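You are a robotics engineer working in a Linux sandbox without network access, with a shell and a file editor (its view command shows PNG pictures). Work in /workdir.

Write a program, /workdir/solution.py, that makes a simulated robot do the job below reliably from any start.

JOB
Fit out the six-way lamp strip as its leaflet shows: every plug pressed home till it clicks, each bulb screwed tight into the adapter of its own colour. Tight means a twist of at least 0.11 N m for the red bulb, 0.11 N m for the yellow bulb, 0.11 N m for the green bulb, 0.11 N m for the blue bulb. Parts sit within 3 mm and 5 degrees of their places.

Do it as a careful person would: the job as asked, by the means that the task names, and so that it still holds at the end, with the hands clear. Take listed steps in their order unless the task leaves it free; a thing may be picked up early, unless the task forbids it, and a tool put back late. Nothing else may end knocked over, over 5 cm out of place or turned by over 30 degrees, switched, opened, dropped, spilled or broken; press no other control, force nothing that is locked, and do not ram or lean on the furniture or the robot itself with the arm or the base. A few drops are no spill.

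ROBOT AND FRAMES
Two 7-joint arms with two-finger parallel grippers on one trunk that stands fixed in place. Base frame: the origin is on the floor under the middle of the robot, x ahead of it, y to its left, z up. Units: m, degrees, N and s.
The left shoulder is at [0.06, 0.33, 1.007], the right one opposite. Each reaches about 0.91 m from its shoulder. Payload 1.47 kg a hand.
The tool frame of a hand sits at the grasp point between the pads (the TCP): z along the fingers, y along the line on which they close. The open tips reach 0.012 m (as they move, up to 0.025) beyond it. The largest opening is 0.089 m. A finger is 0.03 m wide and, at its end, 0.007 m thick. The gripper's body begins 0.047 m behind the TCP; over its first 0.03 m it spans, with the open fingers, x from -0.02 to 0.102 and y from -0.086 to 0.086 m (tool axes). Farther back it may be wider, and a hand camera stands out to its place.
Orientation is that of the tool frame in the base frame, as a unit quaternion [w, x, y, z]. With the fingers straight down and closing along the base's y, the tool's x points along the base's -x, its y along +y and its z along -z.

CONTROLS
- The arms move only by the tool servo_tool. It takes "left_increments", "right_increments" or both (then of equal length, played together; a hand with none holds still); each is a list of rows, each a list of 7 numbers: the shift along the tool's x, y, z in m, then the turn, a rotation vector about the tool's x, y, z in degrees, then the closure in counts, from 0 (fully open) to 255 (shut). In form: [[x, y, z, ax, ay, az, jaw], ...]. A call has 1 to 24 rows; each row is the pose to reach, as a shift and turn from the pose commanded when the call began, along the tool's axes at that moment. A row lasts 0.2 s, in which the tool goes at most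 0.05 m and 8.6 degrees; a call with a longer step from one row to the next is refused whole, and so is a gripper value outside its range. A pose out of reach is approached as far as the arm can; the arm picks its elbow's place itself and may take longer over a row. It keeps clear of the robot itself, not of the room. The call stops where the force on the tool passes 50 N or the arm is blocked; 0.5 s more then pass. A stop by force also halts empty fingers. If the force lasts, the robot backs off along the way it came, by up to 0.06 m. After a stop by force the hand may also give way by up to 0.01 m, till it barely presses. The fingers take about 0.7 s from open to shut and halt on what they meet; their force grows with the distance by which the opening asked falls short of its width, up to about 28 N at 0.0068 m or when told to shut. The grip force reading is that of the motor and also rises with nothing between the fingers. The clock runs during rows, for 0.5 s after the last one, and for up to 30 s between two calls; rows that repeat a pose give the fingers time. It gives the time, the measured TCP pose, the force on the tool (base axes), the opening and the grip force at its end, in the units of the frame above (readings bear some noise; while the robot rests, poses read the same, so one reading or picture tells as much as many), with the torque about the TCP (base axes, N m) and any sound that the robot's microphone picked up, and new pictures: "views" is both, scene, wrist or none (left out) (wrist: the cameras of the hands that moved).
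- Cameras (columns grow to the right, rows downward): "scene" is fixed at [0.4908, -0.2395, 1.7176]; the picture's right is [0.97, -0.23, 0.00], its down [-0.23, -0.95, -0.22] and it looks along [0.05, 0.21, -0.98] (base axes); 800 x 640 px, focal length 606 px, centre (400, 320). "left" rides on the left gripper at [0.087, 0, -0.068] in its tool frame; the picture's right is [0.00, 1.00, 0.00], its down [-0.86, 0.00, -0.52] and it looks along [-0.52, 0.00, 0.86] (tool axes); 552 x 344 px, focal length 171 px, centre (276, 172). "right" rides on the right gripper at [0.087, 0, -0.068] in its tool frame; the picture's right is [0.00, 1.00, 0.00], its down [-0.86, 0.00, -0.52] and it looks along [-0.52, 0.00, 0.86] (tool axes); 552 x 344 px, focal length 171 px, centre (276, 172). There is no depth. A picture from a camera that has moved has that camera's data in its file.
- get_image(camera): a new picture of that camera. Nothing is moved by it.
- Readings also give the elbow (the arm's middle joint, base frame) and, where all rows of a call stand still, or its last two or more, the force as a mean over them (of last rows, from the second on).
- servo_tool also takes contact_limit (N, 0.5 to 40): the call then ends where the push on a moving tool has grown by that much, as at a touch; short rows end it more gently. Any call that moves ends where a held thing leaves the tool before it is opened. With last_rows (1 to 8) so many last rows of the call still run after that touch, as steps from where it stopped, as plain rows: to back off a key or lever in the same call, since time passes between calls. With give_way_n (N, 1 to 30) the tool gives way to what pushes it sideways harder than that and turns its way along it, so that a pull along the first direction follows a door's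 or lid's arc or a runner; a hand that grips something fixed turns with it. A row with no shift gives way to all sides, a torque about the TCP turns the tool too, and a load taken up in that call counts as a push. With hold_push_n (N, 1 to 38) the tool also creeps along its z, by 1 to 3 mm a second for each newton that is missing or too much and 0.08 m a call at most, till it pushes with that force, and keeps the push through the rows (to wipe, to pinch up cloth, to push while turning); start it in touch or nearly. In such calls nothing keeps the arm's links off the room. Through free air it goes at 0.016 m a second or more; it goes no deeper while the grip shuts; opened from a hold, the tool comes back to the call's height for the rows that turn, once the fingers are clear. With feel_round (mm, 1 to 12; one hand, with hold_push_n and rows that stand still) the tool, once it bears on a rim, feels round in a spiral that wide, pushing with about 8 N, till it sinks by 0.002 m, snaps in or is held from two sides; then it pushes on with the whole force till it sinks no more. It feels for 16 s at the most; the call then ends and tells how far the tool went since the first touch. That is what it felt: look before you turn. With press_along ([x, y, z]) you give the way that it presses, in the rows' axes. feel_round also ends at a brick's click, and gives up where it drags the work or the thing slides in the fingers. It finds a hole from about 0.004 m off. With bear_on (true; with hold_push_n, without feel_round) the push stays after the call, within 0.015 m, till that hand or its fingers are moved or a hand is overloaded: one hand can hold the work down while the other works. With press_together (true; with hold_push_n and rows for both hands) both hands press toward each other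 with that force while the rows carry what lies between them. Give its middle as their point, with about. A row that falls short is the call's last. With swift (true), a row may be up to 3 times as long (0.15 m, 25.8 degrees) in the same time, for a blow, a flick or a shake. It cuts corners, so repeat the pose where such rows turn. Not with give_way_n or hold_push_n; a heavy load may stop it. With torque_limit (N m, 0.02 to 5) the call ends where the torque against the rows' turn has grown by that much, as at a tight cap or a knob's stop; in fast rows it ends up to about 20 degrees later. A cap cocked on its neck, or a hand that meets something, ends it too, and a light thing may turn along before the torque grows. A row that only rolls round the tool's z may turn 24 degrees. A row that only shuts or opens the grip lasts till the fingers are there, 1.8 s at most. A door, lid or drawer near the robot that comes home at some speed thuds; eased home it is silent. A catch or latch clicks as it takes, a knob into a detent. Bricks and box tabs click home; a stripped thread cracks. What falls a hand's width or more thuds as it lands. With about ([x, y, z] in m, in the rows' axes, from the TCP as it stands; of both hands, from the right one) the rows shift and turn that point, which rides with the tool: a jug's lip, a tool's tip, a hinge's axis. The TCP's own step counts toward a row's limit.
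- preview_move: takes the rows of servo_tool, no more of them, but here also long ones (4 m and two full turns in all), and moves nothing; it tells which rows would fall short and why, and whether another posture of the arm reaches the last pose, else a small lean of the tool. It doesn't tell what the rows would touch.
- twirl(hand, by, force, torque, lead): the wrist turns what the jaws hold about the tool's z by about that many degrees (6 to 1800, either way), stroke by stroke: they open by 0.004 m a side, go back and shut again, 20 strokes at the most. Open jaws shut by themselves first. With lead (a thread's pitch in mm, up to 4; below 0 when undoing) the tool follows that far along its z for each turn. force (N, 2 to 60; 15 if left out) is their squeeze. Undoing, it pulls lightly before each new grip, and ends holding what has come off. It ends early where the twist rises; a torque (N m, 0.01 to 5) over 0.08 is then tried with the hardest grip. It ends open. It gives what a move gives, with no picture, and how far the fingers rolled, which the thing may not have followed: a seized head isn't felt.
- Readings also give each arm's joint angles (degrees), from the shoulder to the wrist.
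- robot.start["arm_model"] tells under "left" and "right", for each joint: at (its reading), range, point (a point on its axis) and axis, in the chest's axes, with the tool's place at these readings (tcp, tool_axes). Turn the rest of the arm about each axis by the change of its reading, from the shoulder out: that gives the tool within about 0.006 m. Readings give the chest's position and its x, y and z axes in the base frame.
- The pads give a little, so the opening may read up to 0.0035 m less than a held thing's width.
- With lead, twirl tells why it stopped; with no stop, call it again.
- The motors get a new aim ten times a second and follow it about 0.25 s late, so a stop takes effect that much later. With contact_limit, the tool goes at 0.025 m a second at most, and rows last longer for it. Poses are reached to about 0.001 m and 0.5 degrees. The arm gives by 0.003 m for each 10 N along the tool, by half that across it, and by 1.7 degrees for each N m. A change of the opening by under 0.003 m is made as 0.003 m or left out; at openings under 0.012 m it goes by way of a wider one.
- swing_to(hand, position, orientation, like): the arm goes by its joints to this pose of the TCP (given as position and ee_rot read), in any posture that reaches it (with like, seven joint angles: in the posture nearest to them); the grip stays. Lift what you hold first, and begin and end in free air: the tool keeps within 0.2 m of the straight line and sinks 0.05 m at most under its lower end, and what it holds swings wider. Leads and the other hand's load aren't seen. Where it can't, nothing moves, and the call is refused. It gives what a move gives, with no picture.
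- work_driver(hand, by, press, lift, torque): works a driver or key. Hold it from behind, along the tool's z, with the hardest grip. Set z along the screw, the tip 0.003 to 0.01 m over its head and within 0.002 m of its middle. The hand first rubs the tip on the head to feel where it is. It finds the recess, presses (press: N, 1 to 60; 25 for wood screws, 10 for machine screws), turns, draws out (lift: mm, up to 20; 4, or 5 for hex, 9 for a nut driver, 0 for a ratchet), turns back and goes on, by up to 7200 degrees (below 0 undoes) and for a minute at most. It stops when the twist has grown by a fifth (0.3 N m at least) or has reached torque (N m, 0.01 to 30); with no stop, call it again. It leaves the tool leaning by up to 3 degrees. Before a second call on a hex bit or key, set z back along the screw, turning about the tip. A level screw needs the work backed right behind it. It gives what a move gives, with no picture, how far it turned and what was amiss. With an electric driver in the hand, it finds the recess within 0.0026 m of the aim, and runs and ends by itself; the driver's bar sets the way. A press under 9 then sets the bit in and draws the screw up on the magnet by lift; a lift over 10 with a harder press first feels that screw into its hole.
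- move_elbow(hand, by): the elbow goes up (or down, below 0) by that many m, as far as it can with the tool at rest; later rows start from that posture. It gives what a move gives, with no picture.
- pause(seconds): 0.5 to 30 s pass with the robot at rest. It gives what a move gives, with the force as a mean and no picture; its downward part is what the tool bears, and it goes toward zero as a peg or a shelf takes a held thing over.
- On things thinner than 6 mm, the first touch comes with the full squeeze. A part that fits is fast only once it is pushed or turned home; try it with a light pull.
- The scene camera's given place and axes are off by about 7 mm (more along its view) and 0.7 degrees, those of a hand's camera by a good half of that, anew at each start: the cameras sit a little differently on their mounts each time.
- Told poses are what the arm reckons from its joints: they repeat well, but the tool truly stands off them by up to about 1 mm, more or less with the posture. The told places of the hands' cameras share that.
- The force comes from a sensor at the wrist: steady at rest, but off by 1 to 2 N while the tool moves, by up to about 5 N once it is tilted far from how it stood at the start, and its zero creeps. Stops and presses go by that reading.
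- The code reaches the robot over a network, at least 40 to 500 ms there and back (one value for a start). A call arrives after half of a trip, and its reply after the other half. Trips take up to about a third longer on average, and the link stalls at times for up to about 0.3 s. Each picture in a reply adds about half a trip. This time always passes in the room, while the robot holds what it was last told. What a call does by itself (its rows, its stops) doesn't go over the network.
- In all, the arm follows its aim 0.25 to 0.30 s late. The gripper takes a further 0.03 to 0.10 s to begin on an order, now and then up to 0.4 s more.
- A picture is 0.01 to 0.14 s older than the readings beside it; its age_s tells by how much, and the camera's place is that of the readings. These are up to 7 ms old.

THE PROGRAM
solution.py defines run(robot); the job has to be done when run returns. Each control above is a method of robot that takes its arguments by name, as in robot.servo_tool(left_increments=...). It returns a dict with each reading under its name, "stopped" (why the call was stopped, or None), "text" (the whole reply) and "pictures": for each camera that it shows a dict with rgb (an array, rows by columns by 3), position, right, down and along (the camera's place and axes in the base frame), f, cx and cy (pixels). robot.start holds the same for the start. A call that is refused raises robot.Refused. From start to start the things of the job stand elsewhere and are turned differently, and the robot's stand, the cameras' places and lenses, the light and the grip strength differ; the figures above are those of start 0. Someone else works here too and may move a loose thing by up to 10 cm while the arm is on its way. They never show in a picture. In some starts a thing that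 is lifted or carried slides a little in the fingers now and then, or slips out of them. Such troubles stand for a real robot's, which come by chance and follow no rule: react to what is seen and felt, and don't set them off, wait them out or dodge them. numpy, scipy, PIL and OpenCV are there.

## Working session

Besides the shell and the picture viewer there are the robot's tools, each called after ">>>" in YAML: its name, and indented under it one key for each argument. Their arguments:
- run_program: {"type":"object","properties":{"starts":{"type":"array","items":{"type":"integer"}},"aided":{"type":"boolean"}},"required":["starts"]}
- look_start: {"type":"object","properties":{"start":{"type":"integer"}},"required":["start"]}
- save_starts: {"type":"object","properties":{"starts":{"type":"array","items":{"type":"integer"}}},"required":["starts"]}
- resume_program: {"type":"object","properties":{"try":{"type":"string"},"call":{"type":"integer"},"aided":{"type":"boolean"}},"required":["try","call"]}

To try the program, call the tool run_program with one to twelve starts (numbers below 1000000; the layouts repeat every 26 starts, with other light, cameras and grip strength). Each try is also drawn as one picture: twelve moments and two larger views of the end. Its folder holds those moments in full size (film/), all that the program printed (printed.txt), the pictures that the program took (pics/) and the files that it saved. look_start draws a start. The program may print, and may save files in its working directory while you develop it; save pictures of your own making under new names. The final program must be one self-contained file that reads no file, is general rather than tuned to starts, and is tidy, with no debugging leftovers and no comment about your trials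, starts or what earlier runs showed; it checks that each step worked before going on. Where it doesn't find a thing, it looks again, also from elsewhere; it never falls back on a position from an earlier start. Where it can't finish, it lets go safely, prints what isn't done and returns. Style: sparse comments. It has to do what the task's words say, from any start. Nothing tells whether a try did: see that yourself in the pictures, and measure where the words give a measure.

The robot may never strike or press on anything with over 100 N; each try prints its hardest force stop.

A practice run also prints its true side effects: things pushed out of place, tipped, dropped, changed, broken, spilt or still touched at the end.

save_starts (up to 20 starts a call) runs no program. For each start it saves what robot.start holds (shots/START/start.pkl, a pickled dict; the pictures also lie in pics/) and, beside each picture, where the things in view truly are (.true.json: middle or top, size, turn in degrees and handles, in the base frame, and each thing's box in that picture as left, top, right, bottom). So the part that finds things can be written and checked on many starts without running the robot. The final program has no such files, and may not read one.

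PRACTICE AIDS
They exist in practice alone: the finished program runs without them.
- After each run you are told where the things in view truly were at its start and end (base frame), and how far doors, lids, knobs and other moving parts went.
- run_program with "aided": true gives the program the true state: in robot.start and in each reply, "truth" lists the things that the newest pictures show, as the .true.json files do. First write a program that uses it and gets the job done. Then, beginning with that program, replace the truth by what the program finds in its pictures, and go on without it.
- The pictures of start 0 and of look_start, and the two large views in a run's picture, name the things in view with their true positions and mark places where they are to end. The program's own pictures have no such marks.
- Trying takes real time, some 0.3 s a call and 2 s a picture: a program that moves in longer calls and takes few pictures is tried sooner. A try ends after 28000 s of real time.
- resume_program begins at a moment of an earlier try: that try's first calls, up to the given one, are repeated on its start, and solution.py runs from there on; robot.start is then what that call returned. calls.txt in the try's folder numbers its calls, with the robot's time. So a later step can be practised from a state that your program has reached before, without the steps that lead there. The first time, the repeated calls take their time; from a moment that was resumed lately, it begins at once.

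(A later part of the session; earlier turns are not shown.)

```bash
cd /workdir && cat src/h_cell.py
```

```text
# ---------------------------------------------------------------- looking and moving about

DOWN = np.diag([-1.0, 1, -1])


class Cell:
    """The robot, and what it knows of the bench and the parts."""

    def __init__(self, robot, parts):
        self.robot, self.parts = robot, parts
        self.readings = dict(robot.start)
        self.hands = [Hand(robot, name, self.readings) for name in ("left", "right")]
        self.mounts = {camera: np.zeros(6) for camera in ("left", "right", "scene")}
        self.bench, self.fitted = None, []
        self.views, self.gauge_views = [], []
        self.random = np.random.default_rng(0)

    def others(self, part=None):
        return [p for p in self.parts if p.pose and p is not part]

    def adapter(self, bulb):
        return next(p for p in self.parts if p.kind == "adapter" and p.colour == bulb.colour)

    def scenery(self, part=None):
        return self.bench.fixtures() + self.others(part)

    def obstacles(self, part=None):
        columns = [Box(Pose(hand.chain.shoulder), np.array([-0.07, -0.07, -0.27]), np.array([0.07, 0.07, -0.08]))
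                   for hand in self.hands]
        if not self.bench:
            return columns
        pins = [box for p in self.others(part) if not p.upright for box in p.pin_boxes()]
        return self.scenery(part) + pins + self.bench.surroundings() + columns

    def take_turn(self, hand):
        """Only one arm is over the bench at a time."""
        for other in self.hands:
            if other is not hand:
                self.park(other)

    def get_clear(self, hand, body):
        """Rise straight up from between things, so that the arm may swing."""
        rises = np.arange(0, 0.121, 0.01)
        room = body.room(hand.pose.p + np.outer(rises, EZ), [hand.pose.R] * len(rises), self.obstacles(), 0.02)
        if rise := rises[np.argmax(room > 0.006)]:
            hand.rise(rise)

    def go(self, hand, posture):
        body = Body(hand.gap, hand.load)
        self.get_clear(hand, body)
        for stride, rise in ((np.inf, 0), (1.0, 0), (0.7, 0.08)):
            route = hand.chain.route(hand.q, posture, body, self.obstacles(), bool(hand.load), stride, rise)
            if route is None:
                break
            with suppress(NoWay):
                for hop in route:
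                    hand.swing(hop)
                return
        raise NoWay("no clear way for the arm")

    def go_to_any(self, hand, poses, costs=0.0, then=None):
        poses = list(poses)
        q, cost = hand.chain.postures([(pose, pose) for pose in poses], hand.q, self.obstacles())
        cost += effort(hand.q, q) + np.reshape(costs, (-1, 1)) + (0 if then is None else effort(q, then))
        for k in np.argsort(cost, axis=None)[:5]:
            if np.isfinite(cost.flat[k]):
                with suppress(NoWay):
                    return self.go(hand, q.reshape(-1, 7)[k])
        raise NoWay("out of the arm's reach")

    def park(self, hand):
        if not hand.parked:
            side = np.sign(hand.chain.shoulder[1])
            spot = hand.chain.shoulder + 0.33 * heading(88 * side) + 0.09 * EZ
            self.go_to_any(hand, [Pose(spot, turn(EZ, 88 * side + by) @ DOWN) for by in range(-120, 121, 60)])
            hand.parked = True

    def aim_camera(self, hand, target, spots, then=None):
        """Bring the hand's camera to one of the spots, with the target in view above the fingers."""
        sight = hand.lens.R @ unit([0, -0.25, 1])
        held = along(hand.lens.p, sight).inverse()
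        poses = [along(spot, target - spot) @ level(0, 0, 0, roll) @ held for spot in spots for roll in range(0, 360, 30)]
        room = Body(hand.gap).room([p.p for p in poses], [p.R for p in poses], self.obstacles(), 0.02)
        clear = np.flatnonzero(room > 0.012)
        if not len(clear):
            raise NoWay("no room for the camera")
        self.take_turn(hand)
        self.go_to_any(hand, [poses[k] for k in clear], 0.25 * (clear // 12), then)

    def look_down(self, hand, target):
        inward = unit((hand.chain.shoulder - target) * [1, 1, 0])
        self.aim_camera(hand, target, [target + 0.24 * EZ + back * inward for back in (0.02, 0.08, 0.14)])

    def look(self, hand):
        view = hand.look(self.mounts[hand.name])
        held = [hand.load.moved(view.tool @ hand.load.pose)] if hand.load else []
        fit_bench([view], self.bench, self.mounts, self.others() + held, reaches=(4, 3, 2, 1.5, 1.5), free="arm")
        if view.matches < 15:
            view.place(self.mounts[hand.name])
        self.views = self.views[-3:] + [view]
        return view

    def overview(self):
        for hand in self.hands:
            self.park(hand)
        return View(self.robot.get_image(camera="scene")["pictures"]["scene"], "scene", self.mounts["scene"])

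    def sightings(self):
        """Pictures to seek the bench in: the scene camera's, then those of each hand held high."""
        for _ in range(2):
            yield self.overview()
        for ahead, hand in product((0.1, 0.25), self.hands):
            spot = hand.chain.shoulder * [1, 0.4, 1] + [0.33, 0, 0.2]
            with suppress(NoWay):
                self.aim_camera(hand, spot + [ahead, 0, -0.45], [spot])
                yield hand.look(self.mounts[hand.name])

    def set_up(self):
        for hand in self.hands:
            hand.jaw = 0.0
            hand.rise(max(hand.chain.shoulder[2] + 0.08 - hand.pose.p[2], 0))
        for view in self.sightings():
            if view.camera == "scene":
                self.gauge_views = [view]
            self.bench = find_bench(view)
            if self.bench:
                with suppress(Setback):
                    self.gauge(min(self.hands, key=lambda hand: np.linalg.norm(hand.chain.shoulder - self.bench.rack.p)))
                    break
        else:
            raise Setback("the rack and the strip are not in sight")
        self.recognise(self.gauge_views, self.parts)
        self.search()

    def gauge(self, hand):
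        """Fit the bench and the cameras' mounts to pictures of the bench between the wide open fingers."""
        if any(view.camera == hand.name for view in self.gauge_views):
            return
        hand.set_gap(FULL_GAP)
        views = []
        for x in sorted((-0.1, 0.1), key=lambda x: np.linalg.norm(self.bench.rack.at([x, 0, 0]) - hand.pose.p)):
            self.look_down(hand, self.bench.rack.at([x, 0.07, 0]))
            views.append(hand.look(self.mounts[hand.name]))
        first = len(self.gauge_views) == 1
        bench = shift_bench(views, self.bench) if first else self.bench
        bench, mounts = fit_bench(views, bench, self.mounts, self.others(), reaches=(9, 7, 5, 3, 2, 1.5))
        if sum(view.matches for view in views) < 100:
            raise Setback("the hand's camera does not make out the bench")
        if first:
            told = self.gauge_views[0].told
            mounts["scene"] = (told.inverse() @ bench.strip @ self.bench.strip.inverse() @ told).as_nudge()
        self.gauge_views += views
        self.bench, self.mounts = fit_bench(self.gauge_views, bench, mounts, self.others(), reaches=(6, 4, 3, 2, 1.5, 1.5))
        self.views = views

    def keyed_sites(self):
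        """Places where a plug's pins can only stand one way."""
        return ([self.bench.rack @ Pose(p) for p in SLOTS]
                + [self.bench.strip @ level(*(p - depth * EZ), SOCKET_TURN) for p in SOCKETS for depth in (0.004, SOCKET_DEPTH)])

    def sites(self, part):
        """Places made for a part to stand in."""
        if part.shape.pins:
            return self.keyed_sites() + [self.bench.rack @ Pose(p) for p in HOLES]
        return ([self.bench.rack @ Pose(p - HOLE_DEPTH * EZ) for p in HOLES]
                + [p.mouth(turned) for p in self.fitted if p.kind == "adapter" for turned in (0, 360, THREAD_TURN)])

    def recognise(self, views, wanted, near=None):
        """Place the wanted parts by these pictures, the surest first, no two in one spot."""
        settled = [p for p in self.others() if p not in wanted]
        solids, options = self.bench.fixtures() + settled, {}
        for part in wanted:
            if part.name not in options:
                options[part.name] = [c for v in views for c in candidates(v, part, self.bench, settled, self.sites(part), near)]
            options[part.name] += [part] * bool(part.pose)
        found = [refine(views, c, self.bench, solids) for guesses in options.values() for c in distinct(guesses, 9)]
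        before = {part: part.pose for part in wanted}
        for part in wanted:
            part.pose = None
        for best in sorted(found, key=lambda c: -c.score):
            free = [p for p in wanted if p.name == best.name and not p.pose]
            if free and best.score > 0.45 and all(np.linalg.norm(p.centre - best.centre) > 0.033 for p in self.others()):
                part = min(free, key=lambda p: np.linalg.norm(before[p].p - best.pose.p) if before[p] else 1)
                self.settle(part, best.pose, before[part])

    def settle(self, part, pose, before):
        """Take a new pose for the part, keeping what is still known of its pins."""
        keyed = [site for site in self.keyed_sites() if same_place(site, pose)]
        if not (before and same_place(before, pose)):
            part.inspected = part.pins_known = False
        if keyed or part.pins_known:
            pose, part.pins_known = along(pose.p, pose.z, (keyed[0] if keyed else before).R[:, 0]), True
        part.pose = pose

    def survey(self):
        """Find all loose parts anew."""
        self.views = []
        self.recognise([self.overview()], [p for p in self.parts if p not in self.fitted])
        self.search()

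    def search(self):
        """Look for missing parts with the hands' cameras."""
        for x, y in ((-0.2, -0.05), (0.2, -0.05), (0.17, 0.15), (-0.17, 0.15)):
            missing = [p for p in self.parts if not p.pose]
            target = self.bench.rack.at([x, y, 0])
            hand = min(self.hands, key=lambda hand: np.linalg.norm(hand.chain.shoulder - target))
            if missing:
                self.gauge(hand)
                with suppress(NoWay):
                    self.look_down(hand, target)
                    self.recognise([self.look(hand)], missing)

    def review(self, part):
        """Refit the part and its neighbours to the latest pictures; raise if one of them has gone."""
        for p in self.others():
            if p in self.fitted or np.linalg.norm(p.centre - part.centre) > 0.15:
                continue
            solids = self.scenery(p)
            if in_sight(self.views[-1], p, solids) > (0.4 if p is part else 0.8):
                found = refine(self.views, p, self.bench, solids)
                if not is_there(self.views[-1], found, solids):
                    raise Setback(f"the {p.name} is not where it was")
                p.pose = found.pose

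    def inspect(self, hand, part, then):
        """Look closely at a part from two sides, which for a lying plug also shows how its pins are turned."""
        target = part.pose.at((0.015 if part.shape.pins else 0.04) * EZ)
        inward = unit((hand.chain.shoulder - target) * [1, 1, 0])
        footward = inward if part.upright else -unit(part.pose.z * [1, 1, 0])
        side = np.cross(EZ, footward)
        self.views = []
        for sign in sorted((-1, 1), key=lambda s: -s * side @ (hand.pose.p - target)):
            ways = [EZ + 0.35 * sign * side + 0.35 * part.shape.pins * footward + lean * inward for lean in (0, 0.3, 0.6)]
            spots = [target + (far + 0.03 * part.upright) * unit(way) for way in ways for far in (0.14, 0.18)]
            self.aim_camera(hand, target, sorted(spots, key=lambda s: self.hidden(s, part)), then)
            self.look(hand)
        expected = part.pose
        self.recognise(self.views, [part], part.centre)
        if not part.pose:
            raise Setback(f"the {part.name} is not where it was")
        self.review(part)
        part.inspected = np.linalg.norm(part.pose.p - expected.p) < 0.025
        if part.shape.pins and not part.upright:
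            part.pose, part.pins_known = pin_turn(self.views, part, self.scenery(part))[0], True

    def hidden(self, eye, part):
        line = np.linspace(part.pose.at(part.shape.foot / 2 * EZ), eye, 20)
        return clearance(line, 0, self.scenery(part), 0.005) < 0.002
```

```bash
cd /workdir && cat src/i_handling.py
```

```text
# ---------------------------------------------------------------- handling

# The twist to aim for and the least to accept; both leave room for the sensor's noise above the 0.11 N m asked.
TIGHT, TIGHT_ENOUGH = 0.15, 0.13


def hole_goal(cell, part):
    sites = [cell.bench.rack @ Pose(p - (0 if part.shape.pins else HOLE_DEPTH) * EZ) for p in HOLES]
    free = [s for s in sites if clearance(s.p + np.outer([0.02, 0.045], EZ), 0.026, cell.others(part), 0.01) > 0
            and not (part.pose and np.linalg.norm(s.p - part.pose.p) < 0.008)]
    return Goal(free, side_holds(part, TOP_SLANTS if part.pose and part.upright else SIDE_SLANTS),
                PIN_LENGTH if part.shape.pins else HOLE_DEPTH)


def mouth_goal(cell, part):
    return Goal([cell.adapter(part).mouth()], side_holds(part, TOP_SLANTS if part.upright else STEM_SLANTS), THREAD_DEPTH)


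def socket_goal(cell, part):
    homes = [cell.bench.strip @ level(*(SOCKETS[k] - SOCKET_DEPTH * EZ), SOCKET_TURN) for k in part.sockets]
    free = [h for h in homes if all(np.linalg.norm(h.p - p.pose.p) > 0.025 for p in cell.others(part))]
    return Goal(free, side_holds(part, TOP_SLANTS), PIN_LENGTH + SOCKET_DEPTH - 0.005, keyed=True, sweep=30)


def rest_goal(cell, part, others=None):
    """The roomiest places to lay a part down on the rack, away from its holes."""
    shape, rack = part.shape, cell.bench.rack
    others = cell.others(part) if others is None else others
    sites = [laid(part, rack.at([x + way * (shape.grip - (shape.top + shape.foot) / 2), y, shape.radius]),
                  bearing(way * rack.R[:, 0])).pose
             for x, y, way in product((-0.156, 0, 0.156), (-0.03 if shape.pins else -0.012, 0.03), (1, -1))]
    axis = np.outer(np.linspace(shape.foot + 0.01, shape.top - 0.01, 4), EZ)
    room = clearance(np.array([site.at(axis) for site in sites]), shape.radius, others, 0.03)
    return Goal([site for site, r in zip(sites, room) if r > max(0.008, room.max() - 0.006)],
                [*side_holds(part, ANY_SLANTS, ANY_DEPTHS), *end_holds(part)], 0.014)


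def holding(hand):
    return -0.006 < hand.gap - hand.load.width < 0.003


def centred(load):
    """The load once the jaws have drawn it to their middle."""
    shape, pose = load.shape, load.pose
    if load.endwise:
        return load.moved(pose.shifted(-load.span.mean() * EY))
    centre = load.centre * [1, 0, 1]
    axis = unit(centre - pose.p if load.kind == "bulb" else pose.z * [1, 0, 1])
    return load.moved(along(centre - shape.grip * axis, axis, pose.R[:, 0]))


def secure(hand):
    """Whether the pads still bear on the load's full width."""
    x, _, z = hand.load.pose.at(np.outer(np.linspace(*hand.load.shape.waist, 20), EZ)).T
    return ((np.abs(x) < 0.013) & (z < tip_reach(hand.gap) + 0.001)).mean() > 0.12


def grasp(cell, plan):
    """Shut the fingers on the part where it is. Gives the arm's drift there."""
    hand, part = plan.hand, plan.part
    planned = part.moved(part.pose)
    cell.take_turn(hand)
    hand.set_gap(plan.opening)
    cell.go(hand, plan.posture)
    view = cell.look(hand)
    cell.review(part)
    swivel = Rotation.align_vectors([part.pose.z], [planned.pose.z])[0].as_matrix()
    tool = Pose(part.centre + swivel @ (plan.tool.p - planned.centre), swivel @ plan.tool.R)
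    if np.linalg.norm(tool.p - plan.tool.p) > 0.012:
        raise Setback(f"the {part.name} has moved")
    aim = view.drift.inverse() @ tool
    hand.follow([aim @ Pose(-back * EZ) for back in np.linspace(APPROACH - 0.004, 0, 11)] + [aim], contact_limit=6)
    if np.linalg.norm(hand.pose.p - aim.p) < 0.004:
        hand.set_gap(0)
    hand.load = centred(part.moved((view.drift @ hand.pose).inverse() @ part.pose))
    if hand.jaw < 255 or not holding(hand):
        hand.load = None
        hand.set_gap(plan.opening)
        hand.move(hand.aim @ Pose(-APPROACH * EZ), 0.01)
        raise Setback(f"the fingers did not get hold of the {part.name}")
    hand.part, part.pose, cell.views = part, None, []
    return view.drift


def pick(cell, plan):
    hand, name = plan.hand, plan.part.name
    grasp(cell, plan)
    plan.part.turned, plan.part.stuck = 0.0, False
    hand.rise(LIFT)
    check_load(cell, hand)
    if not (plan.goal.lying or secure(hand)):
        put_down_here(cell, hand)
        raise Setback(f"the {name} was sliding out of the fingers")


def check_load(cell, hand):
    """Measure how the part sits in the hand. Gives the arm's drift."""
    if not holding(hand):
        raise Setback(f"the {hand.load.name} slipped from the fingers")
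    view = cell.look(hand)
    if hand.load.endwise:
        return view.drift
    seen = fit_load(view, hand.load)
    # Seen from its top, a plug's depth and lean show less exactly than they are known from the grasp.
    slack = 0.004 if seen.shape.pins and hand.load.pose.z[2] < -0.75 else 0
    if seen.score > 0.35 and np.linalg.norm(seen.tip - hand.load.tip) > slack:
        hand.load.pose = seen.pose
    return view.drift


def bring(cell, hand, goal):
    """Bring the load above one of the goal's sites. Gives the pose it is to have there."""
    solids = cell.obstacles()
    seats = [s for s in goal.seats(hand.load, solids) if not goal.keyed or s[3] % 180 == 0]
    seats = within_reach(hand, seats, 30)
    if seats:
        q, cost = hand.chain.postures([goal.station(*s[1:3]) for s in seats], hand.q, solids)
        cost += effort(hand.q, q) + np.array([[s[0] + np.linalg.norm(s[1].p - hand.pose.p)] for s in seats])
        for i, k in zip(*np.unravel_index(np.argsort(cost, axis=None)[:5], cost.shape)):
            if np.isfinite(cost[i, k]):
                with suppress(NoWay):
                    cell.go(hand, q[i, k])
                    return seats[i][2]
    raise NoWay(f"no way to bring the {hand.load.name} to its place")


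def carry(cell, hand, goal):
    """As bring, but again if the load shifts on the way. Also gives the arm's drift at the site."""
    for _ in range(3):
        before = hand.load.moved(hand.load.pose)
        pose, drift = bring(cell, hand, goal), check_load(cell, hand)
        if angle_between(before.pose.z, hand.load.pose.z) < 8 and np.linalg.norm(before.centre - hand.load.centre) < 0.007:
            return pose, drift
    raise Setback(f"the {hand.load.name} keeps sliding in the fingers")


def lower(hand, seat, gently_at, last=-0.004):
    """Go down to the seat until something is felt, slowly near the given heights. Gives the height left."""
    hand.ease()
    height, poses = (hand.aim.p - seat.p)[2], []
    while not poses or height > last and len(poses) < 24:
        above = min([height - h - 0.0035 for h in gently_at if h - 0.004 < height] + [1])
        height -= np.clip(above, 0.0012, 0.005)
        poses.append(seat.shifted(height * EZ))
    hand.follow(poses, contact_limit=3)
    return (hand.pose.p - seat.p)[2]


def let_go(cell, hand, pose):
    shape = hand.load.shape
    hand.set_gap(loose_gap(hand.load))
    hand.part.pose, hand.part, hand.load, cell.views = pose, None, None, []
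    hand.rise(shape.top - shape.grip + 0.028)


def put_down_here(cell, hand):
    hand.part.inspected = False
    low = hand.aim.shifted((cell.bench.table + hand.load.shape.radius - hand.aim.at(hand.load.centre)[2]) * EZ)
    for _ in range(3):
        if lower(hand, low, []) < 0 or hand.readings["stopped"]:
            break
    let_go(cell, hand, hand.pose @ hand.load.pose)


def lay_down(cell, hand, goal):
    pose, drift = carry(cell, hand, goal)
    hand.part.rests, hand.part.inspected = hand.part.rests + 1, False
    lower(hand, drift.inverse() @ pose @ hand.load.pose.inverse(), [0], -0.006)
    let_go(cell, hand, pose)


def set_in(cell, hand, goal):
    """Stand the load in a hole, trying beside it where its foot catches on the rim. Gives its pose there."""
    pose, drift = carry(cell, hand, goal)
    seat = drift.inverse() @ pose @ hand.load.pose.inverse()
    outward = unit(np.cross(seat.R[:, 1], EZ))
    if hand.load.shape.pins:
        probes = [k * 2.4 * pose.R[:, 0] for k in (0, 1, -1, 2, -2)] + [k * outward for k in (4, -4, 7, -7)]
    else:
        probes = [k * outward for k in (0, 4, -4, 9, -9)] + [k * seat.R[:, 1] for k in (3, -3)]
    for shift in probes:
        left = lower(hand, seat.shifted(shift * MM), [goal.depth, 0])
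        felt = hand.readings["stopped"] or hand.load.shape.pins
        if felt and left < 0.45 * goal.depth:
            return pose
        hand.rise(max(0.004, seat.p[2] + goal.depth + 0.003 - hand.pose.p[2]))
        if not felt:
            break
    hand.rise(0.01)
    raise Setback(f"the {hand.load.name} does not go in")


def stand_up(cell, hand, goal):
    let_go(cell, hand, set_in(cell, hand, goal))


def find_holes(hand, home):
    """Twist the plug on the socket's floor, at one spot after another, until its pins drop in."""
    def height():
        return (hand.pose @ hand.load.pose).p[2] - home.p[2]

    for x, y in ((0, 0), (0, -3), (0, 3), (3, 0), (-3, 0)):
        seat = home @ level(x * MM, y * MM, 0, 20) @ hand.load.pose.inverse()
        hand.move(seat.shifted((PIN_LENGTH + 0.005) * EZ))
        floor = lower(hand, seat, [PIN_LENGTH, PIN_LENGTH - 0.004], PIN_LENGTH - 0.008)
        for limit in (0.06, 0.08, 0.1):
            angles = np.arange(0, max(41 - clockwise(seat, hand.pose), 3), 2)[:24]
            free = hand.press(5, angles, torque_limit=limit, give_way_n=2)
            if not free or height() < floor - 0.0025:
                hand.press(9, [-2, -4, -6, -6, -6, -6], torque_limit=0.1, give_way_n=2)
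                if height() < floor - 0.0035 or height() < PIN_LENGTH - 0.0045:
                    return True
            if free:
                break
        hand.rise(PIN_LENGTH + 0.005 - height())
    return False


def plug_in(cell, hand, goal):
    part, (pose, drift) = hand.part, carry(cell, hand, goal)
    if not find_holes(hand, drift.inverse() @ pose):
        part.pins_known = False
        raise Setback(f"the pins of the {part.name} do not find their holes")
    for force in (26, 32, 38):
        hand.press(force, np.clip(-15 * hand.twist(), -5, 5) * np.minimum(np.arange(1, 9) / 2, 1), give_way_n=3)
        if hand.heard("snap"):
            let_go(cell, hand, pose)
            return cell.fitted.append(part)
    hand.rise(goal.depth + HOVER)
    raise Setback(f"the {part.name} did not click")


class Turner:
    """Turns a standing bulb stroke by stroke. What the wrist reads at no twist changes as the hand
    goes round, so that reading is noted whenever the jaws are open."""

    def __init__(self, hand, sweep):
        self.hand, self.sweep, self.middle = hand, sweep, hand.pose
        self.centre = self.middle.at(hand.load.centre)
        self.idle = [(0.0, hand.twist())]

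    @property
    def angle(self):
        return clockwise(self.middle, self.hand.pose)

    def zero(self, angles):
        noted, twists = np.transpose(self.idle)
        known = heading(noted) + EZ
        return (heading(angles) + EZ) @ np.linalg.solve(known.T @ known + 0.003 * np.eye(3), known.T @ twists)

    def twist(self):
        return self.hand.twist() - self.zero(self.angle)

    def release(self):
        """Open the jaws. Gives the twist that they bore."""
        held = self.hand.twist()
        self.hand.set_gap(loose_gap(self.hand.load))
        self.idle.append((self.angle, self.hand.twist()))
        return held - (self.hand.twist() + self.zero(self.angle)) / 2

    def go_round(self, angle, sunk):
        self.hand.move((about(self.centre, EZ, -angle) @ self.middle).shifted(-sunk * EZ))
        self.idle.append((self.angle, self.hand.twist()))

    def run_down(self, push):
        """Turn to the end of the stroke. False if the bulb resists before."""
        for _ in range(6):
            left = self.sweep - self.angle
            if left < 3:
                break
            angles = np.linspace(0, left, 1 + int(np.ceil(left / 6.5)))[1:]
            wander = self.zero(self.angle + angles) - self.zero(self.angle)
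            count = max(2, np.cumprod(np.abs(wander) < 0.04).sum())
            limit = 0.06 + max(wander[:count].max(), 0)
            if not self.hand.press(push, angles[:count], torque_limit=limit, give_way_n=2) or self.twist() > 0.06:
                return False
        return True

    def tighten(self):
        """Turn on in small steps until the twist is there. False if the bulb still runs freely."""
        step = 2
        while self.angle < self.sweep and self.twist() < TIGHT:
            poses = [about(self.centre, EZ, -step * t) @ self.hand.aim for t in (0.5, 1, 1, 1)]
            if not self.hand.follow(poses) or self.angle > 36 - self.sweep and self.twist() < 0.04:
                break
            step = np.clip(80 * (TIGHT - self.twist()) + 0.8, 1, 6)
        return self.twist() > 0.04


def screw_in(cell, plan):
    hand, part, sweep = plan.hand, plan.part, plan.goal.sweep
    drift = grasp(cell, plan)
    stand = along(hand.pose.at(hand.load.centre) - part.shape.grip * EZ, EZ)
    hand.load.pose = hand.pose.inverse() @ stand
    turner, at_first, resists, twist = Turner(hand, sweep), part.turned, False, 0

    def sunk():
        return THREAD_LEAD * max(min(part.turned, THREAD_TURN) - at_first, 0) / 360

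    try:
        turner.release()
        turner.go_round(sweep, 0)
        for _ in range(8 + int(0.6 * THREAD_TURN / sweep)):
            turner.go_round(-sweep, sunk())
            hand.set_gap(0)
            if not holding(hand):
                break
            resists = turner.tighten() if resists else not turner.run_down(3 + 3 * min(part.tries, 2))
            part.turned += turner.angle + sweep
            twist = turner.release()
            if twist > TIGHT_ENOUGH or part.turned > 1.5 * THREAD_TURN:
                break
    finally:
        let_go(cell, hand, drift @ stand.shifted(-sunk() * EZ))
    if twist <= TIGHT_ENOUGH:
        raise Setback(f"the {part.name} does not get tight")
    if part.turned < 0.8 * THREAD_TURN and not part.stuck:
        part.stuck = True
        raise Setback(f"the {part.name} got stiff too early")
    cell.fitted.append(part)


def unload(cell, hand):
    """Put down what the hand still holds: in a hole, on the rack, or else where it is."""
    for goal, action in ((hole_goal, stand_up), (rest_goal, lay_down)):
        if hand.load and holding(hand):
            with suppress(Setback):
                action(cell, hand, goal(cell, hand.part))
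    if hand.load and holding(hand):
        put_down_here(cell, hand)
    hand.part = hand.load = None
```

```bash
cd /workdir && cat src/j_job.py src/f_hand.py src/g_plan.py
```

```text
# ---------------------------------------------------------------- the job

# The leaflet's steps: kind, colour and the sockets (from the left) that the part may go in.
LEAFLET = [[("night light", "lilac", (1, 4))] * 2,
           [("adapter", "red", (0,)), ("adapter", "yellow", (2,)), ("adapter", "green", (3,)), ("adapter", "blue", (5,))],
           [("bulb", "red", (0,))], [("bulb", "yellow", (2,))], [("bulb", "green", (3,))], [("bulb", "blue", (5,))]]
MOST_SETBACKS, MOST_MOVES = 7, 14


def in_mouth(cell, part):
    """Whether this is a bulb that stands in its adapter and has not yet proved to spin without catching."""
    return (part.kind == "bulb" and part.upright and part.turned < 1.5 * THREAD_TURN
            and np.linalg.norm(part.pose.p - cell.adapter(part).mouth(THREAD_TURN / 2).p) < 0.011)


def moves(cell, part, aside=False):
    """What can be done with a part: (cost, plan, action). aside: it only has to get out of the way."""
    solids = cell.obstacles(part)

    def luck():
        return cell.random.uniform(0, part.tries)

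    if in_mouth(cell, part):
        plan = plan_turning(part, cell.hands, solids, luck)
        return [(plan.cost, plan, None)] if plan else []
    hole, rest = (hole_goal, stand_up), (rest_goal, lay_down)
    ways = [(6 if part.upright else 2, *hole)]
    if part.rests < 2 + part.tries:
        ways.append(((7 if part.upright else 4.5) + 2 * part.rests, *rest))
    if part.kind == "bulb" and not aside:
        ways.append((0, mouth_goal, stand_up))
    elif part.upright and not aside:
        ways += [(0, socket_goal, plug_in)] if part.pins_known else [(1, *rest), (5, socket_goal, plug_in)]
    found = []
    for detour, goal, action in sorted(ways, key=lambda way: way[0]):
        if all(detour + 0.8 < move[0] for move in found):
            if plan := plan_move(part, goal(cell, part), cell.hands, solids, luck):
                found.append((plan.cost + detour, plan, action))
    return found


def is_in_the_way(cell, other, part, aside):
    if np.linalg.norm(other.centre - part.centre) < 0.1:
        return True
    pose, other.pose = other.pose, None
    helps = moves(cell, part, aside)
    other.pose = pose
    return bool(helps)


def next_move(cell, parts, aside):
    """The best move for one of the parts or, if they are hemmed in, for a loose neighbour."""
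    found = []
    for part in sorted(parts, key=lambda p: not p.upright):
        if all(move[0] > 2.8 for move in found):
            found += [(cost + part.tries, *move) for cost, *move in moves(cell, part, aside)]
    loose = [p for p in cell.others() if p not in cell.fitted + parts]
    for other in sorted(loose, key=lambda p: min(np.linalg.norm(p.centre - q.centre) for q in parts)):
        if not found and any(is_in_the_way(cell, other, part, aside) for part in parts):
            found = moves(cell, other, aside=True)
    if not found:
        raise Setback("no way to take the " + " or the ".join(p.name for p in parts))
    return min(found, key=lambda move: move[0])[1:]


def advance(cell, parts, aside):
    plan, action = next_move(cell, parts, aside)
    part = plan.part
    try:
        cell.gauge(plan.hand)
        if not part.inspected:
            cell.inspect(plan.hand, part, plan.posture)
            found = part.inspected and moves(cell, part, aside or part not in parts)
            if not found:
                return
            plan, action = min(found, key=lambda move: move[0])[1:]
            cell.gauge(plan.hand)
        if action:
            pick(cell, plan)
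            action(cell, plan.hand, plan.goal)
        else:
            screw_in(cell, plan)
    except Setback:
        part.tries += 1
        raise


def at_the_brink(cell):
    """The lying bulbs that a short roll would take off the table."""
    def margin(bulb):
        roll = np.outer([-1, 1], unit(np.cross(EZ, bulb.pose.z)))
        bearings = np.vstack([bulb.centre + 0.03 * roll, bulb.pose.at(0.005 * EZ) + 0.018 * roll])
        return (cell.bench.rack.local(bearings)[:, :2] - TABLE_CORNER).min()

    return sorted((p for p in cell.others() if p.kind == "bulb" and not p.upright and margin(p) < 0.005), key=margin)[:1]


def boxed_in(cell):
    """The parts lying before the strip that will be hard to take once it is full."""
    plugs = [Part("adapter", "", cell.bench.strip @ Pose(p - SOCKET_DEPTH * EZ)) for p in SOCKETS]
    full = plugs + [Part("bulb", "", plugs[p.sockets[0]].mouth()) for p in cell.parts if p.kind == "bulb"]
    stuck = [p for p in cell.others() if not p.upright and cell.bench.rack.local(p.centre)[1] > RACK_HALF[1]]

    def comes_free(part):
        solids = cell.bench.fixtures() + cell.bench.surroundings() + full + [p for p in stuck if p is not part]
        plan = plan_move(part, rest_goal(cell, part, []), cell.hands, solids, lambda: 0)
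        return plan and plan.cost < 4.5

    while free := next(filter(comes_free, stuck), None):
        stuck.remove(free)
    return stuck


def recover(cell):
    for hand in cell.hands:
        unload(cell, hand)
    cell.survey()


def kit():
    steps = [[Part(kind, colour) for kind, colour, _ in step] for step in LEAFLET]
    for step, entries in zip(steps, LEAFLET):
        for part, (_, _, sockets) in zip(step, entries):
            part.sockets = sockets
    return steps


def complete(cell, to_do, size, aside=False):
    """Work on the parts that to_do gives until there are none or it has gone wrong too often."""
    setbacks, unsure = 0, False
    for _ in range(MOST_MOVES * size):
        try:
            if unsure:
                recover(cell)
            pending, unsure = to_do(), False
            if not pending:
                return True
            if not any(p.pose for p in pending):
                raise Setback("not found: " + ", ".join(p.name for p in pending))
            advance(cell, [p for p in pending if p.pose], aside)
        except Setback as setback:
            print(setback)
            setbacks, unsure = setbacks + 1, True
            if setbacks > (2 if aside else MOST_SETBACKS + size):
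                break
    return False


def work(cell, steps):
    for ill_placed in (at_the_brink, boxed_in):
        if not (cell.fitted or complete(cell, lambda: ill_placed(cell), 1, aside=True)):
            recover(cell)
    return all(complete(cell, lambda: [p for p in step if p not in cell.fitted], len(step)) for step in steps)


def run(robot):
    steps = kit()
    cell = Cell(robot, sum(steps, []))
    try:
        cell.set_up()
        work(cell, steps)
    except Setback as setback:
        print(setback)
    for hand in cell.hands:
        with suppress(Setback):
            unload(cell, hand)
            cell.park(hand)
    left = [p.name for p in cell.parts if p not in cell.fitted]
    print("Not done: " + ", ".join(left) if left else "The lamp strip is fitted out.")
class Setback(Exception):
    """A step did not work; the job looks again and goes on."""


class NoWay(Setback):
    pass


class Hand:
    def __init__(self, robot, name, readings):
        self.robot, self.name, self.readings = robot, name, readings
        self.chain = Chain(robot.start, name)
        self.aim, self.jaw = self.pose, self.counts(self.gap)
        self.lens = self.pose.inverse() @ View(robot.start["pictures"][name], name).told
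        self.part = self.load = None
        self.parked = self.pressing = False

    def read(self, what):
        return np.array(self.readings[f"{self.name}_{what}"])

    @property
    def pose(self):
        return Pose(self.read("position"), Rotation.from_quat(np.roll(self.read("ee_rot"), -1)).as_matrix())

    @property
    def q(self):
        return np.radians(self.read("joint angles"))

    @property
    def gap(self):
        return float(self.read("finger_gap"))

    @staticmethod
    def counts(gap):
        return float(np.clip(255 * (1 - gap / FULL_GAP), 0, 255))

    def call(self, control, goal=None, **arguments):
        """Run a control. True if it ran to its end and, given a goal, came there."""
        try:
            reply = getattr(self.robot, control)(**arguments)
        except self.robot.Refused as refusal:
            raise NoWay(f"a move was refused: {refusal}") from None
        self.readings.update(reply)
        arrived = not reply["stopped"] and (goal is None or np.linalg.norm(self.pose.p - goal.p) < 0.005)
        self.aim = goal if arrived and goal else self.pose
        return arrived

    def follow(self, poses, **options):
        self.ease()
        steps = [self.aim.inverse() @ pose for pose in poses]
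        rows = [[*s.p, *Rotation.from_matrix(s.R).as_rotvec(degrees=True), self.jaw] for s in steps]
        return self.call("servo_tool", poses[-1], views="none",
                         **{f"{self.name}_increments": np.array(rows).tolist()}, **options)

    def move(self, goal, step=0.03, **options):
        self.ease()
        shift, twist = goal.p - self.aim.p, Rotation.from_matrix(goal.R @ self.aim.R.T).as_rotvec()
        count = int(min(24, 1 + max(np.linalg.norm(shift) / step, np.linalg.norm(twist) / 0.13)))
        return self.follow([Pose(self.aim.p + t * shift, spin(t * twist) @ self.aim.R)
                            for t in np.arange(1, count + 1) / count], **options)

    def press(self, force, angles, **options):
        """Push along the load's axis while turning it clockwise about that axis."""
        down = -self.load.pose.z
        rows = [[0, 0, 0, *(down * a), self.jaw] for a in angles]
        self.pressing = self.call("servo_tool", views="none", about=self.load.centre.tolist(), hold_push_n=force,
                                  press_along=down.tolist(), **{f"{self.name}_increments": np.array(rows).tolist()},
                                  **options)
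        return self.pressing

    def ease(self):
        """Take back a push, which else lingers in the commanded pose."""
        if self.pressing:
            self.press(1, [0] * (4 + int(np.linalg.norm(self.read("force")) / 4)), give_way_n=1)
            self.pressing = False

    def twist(self):
        """The torque with which the load resists a clockwise turn about its axis."""
        axis, lever = self.pose.R @ self.load.pose.z, self.pose.R @ self.load.centre
        return axis @ (self.read("wrist_torque") - np.cross(lever, self.read("force")))

    def heard(self, sound):
        return any(line.startswith("heard") and sound in line for line in self.readings["text"].splitlines())

    def rise(self, by):
        self.ease()
        return self.move(self.aim.shifted(by * EZ), 0.02)

    def set_gap(self, gap):
        self.ease()
        if abs(self.counts(gap) - self.jaw) > 1:
            self.jaw = self.counts(gap)
            self.follow([self.aim])

    def swing(self, q):
        p, R, _ = self.chain.tool(q[None])
        self.ease()
        self.parked = False
        if not self.call("swing_to", Pose(p[0], R[0]), hand=self.name, position=p[0].tolist(),
                         orientation=np.roll(Rotation.from_matrix(R[0]).as_quat(), 1).tolist(),
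                         like=np.degrees(q).tolist()):
            raise Setback("the arm was held up")

    def look(self, mount):
        picture = self.robot.get_image(camera=self.name)["pictures"][self.name]
        return View(picture, self.name, mount, self.lens.inverse(), self.gap)
# ---------------------------------------------------------------- planning

# A slant is the angle between the fingers and the part's axis; below zero the camera is on the foot's side.
TOP_SLANTS = (0, 12, -12, 24, -24, 36, -36)
SIDE_SLANTS = (58, 66, 74, 50, 82, -50, -66, -78)
STEM_SLANTS = (-66, -58, -74, -82, -50)
ANY_SLANTS = (90, -90, 78, -78, 102, -102, 66, -66, 114, -114, 50, -50, 126, -126)
# How far the fingertips reach past the part's axis, and the risk of that.
FIRM_DEPTHS = ((0.0105, 0), (0.0065, 0.4), (0.003, 1.6))
ANY_DEPTHS = (*FIRM_DEPTHS, (0, 2.2), (-0.003, 3.2))
APPROACH, LIFT, HOVER, ENOUGH_ROOM = 0.05, 0.04, 0.011, 0.006


def loose_gap(load):
    return min(load.width + 0.007, FULL_GAP)


def room_at(body, tools, solids, advances):
    p, R = np.array([t.p for t in tools]), np.array([t.R for t in tools])
    return np.min([body.room(p + by * R[:, :, 2], R, solids, ENOUGH_ROOM) for by in advances], 0)


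def side_holds(part, slants, depths=FIRM_DEPTHS):
    """Ways to hold a part across its axis: the part posed in the tool frame, and a cost."""
    shape = part.shape
    for slant, (k, height), (depth, risk) in product(slants, enumerate(shape.holds), depths):
        axis = turn(EY, -slant) @ -EZ
        cost = 0.25 * k + risk + 0.008 * abs(abs(slant) - abs(slants[0]))
        yield part.moved(along((tip_reach(2 * shape.radius) - depth) * EZ - height * axis, axis, EY)), cost


def end_holds(part):
    """Ways to hold a part from end to end, for where no finger fits beside it."""
    shape = part.shape
    skews, dip = ((0,), 0) if shape.pins else ((0, -12, 12), 12)
    for sign, skew, offset, (depth, risk) in product((1, -1), skews, (0, -0.007, 0.007), ((0.012, 0.8), (0.007, 1.4))):
        axis = turn(EZ, skew) @ turn(EX, -sign * dip) @ (sign * EY)
        middle = offset * EX + (tip_reach(shape.top - shape.foot) - depth) * EZ
        load = part.moved(along(middle - (shape.top + shape.foot) / 2 * axis, axis))
        yield load.moved(load.pose.shifted(-load.span.mean() * EY)), risk + 0.04 * abs(skew) + 60 * abs(offset)


def grasps(part, load, solids):
    """Clear tool poses that give this hold: (cost, tool, opening, roll about the part's axis)."""
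    frame = part.pose if part.upright else along(part.pose.p, part.pose.z, np.cross(EZ, part.pose.z))
    rolls = range(0, 360, 15 if part.upright else 10)
    tools = {roll: frame @ level(0, 0, 0, roll) @ load.pose.inverse() for roll in rolls}
    tools = {roll: tool for roll, tool in tools.items() if tool.z[2] < -0.6 and abs(tool.R[2, 1]) < 0.66}
    best = {}
    for opening in {min(load.width + 2 * play, FULL_GAP) for play in (0.006, 0.004, 0.0025) if tools}:
        growth = tip_reach(load.width) - tip_reach(opening)
        room = np.minimum(room_at(gripper(opening), tools.values(), solids, (growth, -0.02)), (opening - load.width) / 2)
        for (roll, tool), r in zip(tools.items(), room):
            cost = 4 * shortfall(r, ENOUGH_ROOM) + 1.5 * tool.R[2, 1] ** 2
            if r > 0.0005 and cost < best.get(roll, [np.inf])[0]:
                best[roll] = (cost, tool, opening, roll)
    return sorted(best.values(), key=lambda g: g[0])


class Goal:
    """Places for a part. depth: how far it goes in; keyed: it fits only as given or half a turn on;
    sweep: how far it has to turn there, either way."""

    def __init__(self, sites, holds, depth, keyed=False, sweep=0):
        self.sites, self.holds, self.depth, self.keyed, self.sweep = sites, holds, depth, keyed, sweep
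        self.lying = any(site.z[2] < 0.9 for site in sites)

    def seats(self, load, solids):
        """Clear tool poses that put the part there: (cost, tool, the part's pose, its roll)."""
        body, seats = gripper(loose_gap(load), fine=False), []
        for site in self.sites:
            ways = [(site @ level(0, 0, 0, roll), roll) for roll in range(0, 360, 15)]
            ways = [(pose @ load.pose.inverse(), pose, roll) for pose, roll in ways]
            if self.lying:
                ways = [min(ways, key=lambda w: w[0].z[2])]
            room = room_at(body, [w[0] for w in ways], solids, [0])
            room = np.min([np.roll(room, k) for k in range(-(self.sweep // 15), self.sweep // 15 + 1)], 0)
            seats += [(3 * shortfall(r, ENOUGH_ROOM), *way) for r, way in zip(room, ways) if r > 0.0005]
        return seats

    def station(self, tool, site):
        """The hover pose, then the poses that the arm has to reach."""
        return [tool.shifted((self.depth + HOVER) * EZ), tool] + [about(site.p, site.z, k * self.sweep) @ tool
                                                        for k in (-1, 1) if self.sweep]


def within_reach(hand, options, count):
    """The best few options, judged also by how far out the wrist is."""
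    spans = [np.linalg.norm(o[1].at(-0.247 * EZ) - hand.chain.shoulder) for o in options]
    ranked = sorted((o[0] + 12 * max(span - 0.62, 0.36 - span, 0) + 0.3 * o[1].z[:2] @ unit(hand.chain.shoulder - o[1].p)[:2], k)
                    for k, (o, span) in enumerate(zip(options, spans)) if 0.2 < span < 0.725)
    return [options[k] for _, k in ranked[:count]]


class Plan:
    def __init__(self, cost, hand, part, tool, opening, posture, goal):
        self.cost, self.hand, self.part, self.goal = cost, hand, part, goal
        self.tool, self.opening, self.posture = tool, opening, posture


def plan_move(part, goal, hands, solids, luck):
    """The cheapest way to take a part that also lets the same hand put it at the goal, or None."""
    ways = []
    for load, cost in goal.holds:
        picks = grasps(part, load, solids)
        stem_hidden = part.kind == "bulb" and angle_between(hands[0].lens.p - load.centre, load.pose.z) < 40
        if picks:
            ways.append((cost + picks[0][0] + 0.8 * stem_hidden + luck(), load, picks))
    best = None
    for least, load, picks in sorted(ways, key=lambda w: w[0]):
        if best and best.cost < least + 0.8:
            break
        seats = goal.seats(load, solids)
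        for hand in hands:
            near_seats, near_picks = within_reach(hand, seats, 16), within_reach(hand, picks, 24 if part.upright else 3)
            if not (near_seats and near_picks):
                continue
            q_pick, pick_cost = hand.chain.postures([(g[1] @ Pose(-APPROACH * EZ), g[1]) for g in near_picks], hand.q, solids)
            q_seat, seat_cost = hand.chain.postures([goal.station(*s[1:3]) for s in near_seats], hand.q, solids)
            pick_cost += np.array([[g[0] + luck()] for g in near_picks]) + 0.3 * effort(hand.q, q_pick)
            seat_cost += np.array([[s[0]] for s in near_seats])
            carry = np.array([[np.linalg.norm(g[1].p - s[1].p) + (np.inf if goal.keyed and (g[3] - s[3]) % 180 else 0)
                               for s in near_seats] for g in near_picks])
            total = pick_cost + (seat_cost + carry[:, None, :, None] + effort(q_pick[:, :, None, None], q_seat)).min((2, 3))
            i, k = np.unravel_index(total.argmin(), total.shape)
            whole = total[i, k] + least - picks[0][0] + 0.5 * hand.parked
            if whole < (best.cost if best else np.inf):
                best = Plan(whole, hand, part, *near_picks[i][1:3], q_pick[i, k], goal)
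    return best


def plan_turning(part, hands, solids, luck):
    """The best grip from above for turning a part to and fro where it stands, or None."""
    ways = [(cost + 40 / sweep + luck(), sweep, load) for load, cost in side_holds(part, TOP_SLANTS)
            for sweep in (75, 45, 30, 15)]
    best = None
    for least, sweep, load in sorted(ways, key=lambda w: w[0]):
        if best and best.cost < least + 0.8:
            break
        goal = Goal([part.pose], [], 0, sweep=sweep)
        seats = goal.seats(load, solids)
        for hand in hands:
            if near := within_reach(hand, seats, 16):
                stations = [[s[1] @ Pose(-APPROACH * EZ), *goal.station(*s[1:3])[1:]] for s in near]
                q, cost = hand.chain.postures(stations, hand.q, solids)
                cost += least + np.array([[s[0]] for s in near]) + 0.3 * effort(hand.q, q) + 0.5 * hand.parked
                i, k = np.unravel_index(cost.argmin(), cost.shape)
                if cost[i, k] < (best.cost if best else np.inf):
                    best = Plan(cost[i, k], hand, part, near[i][1], loose_gap(load), q[i, k], goal)
    return best
```

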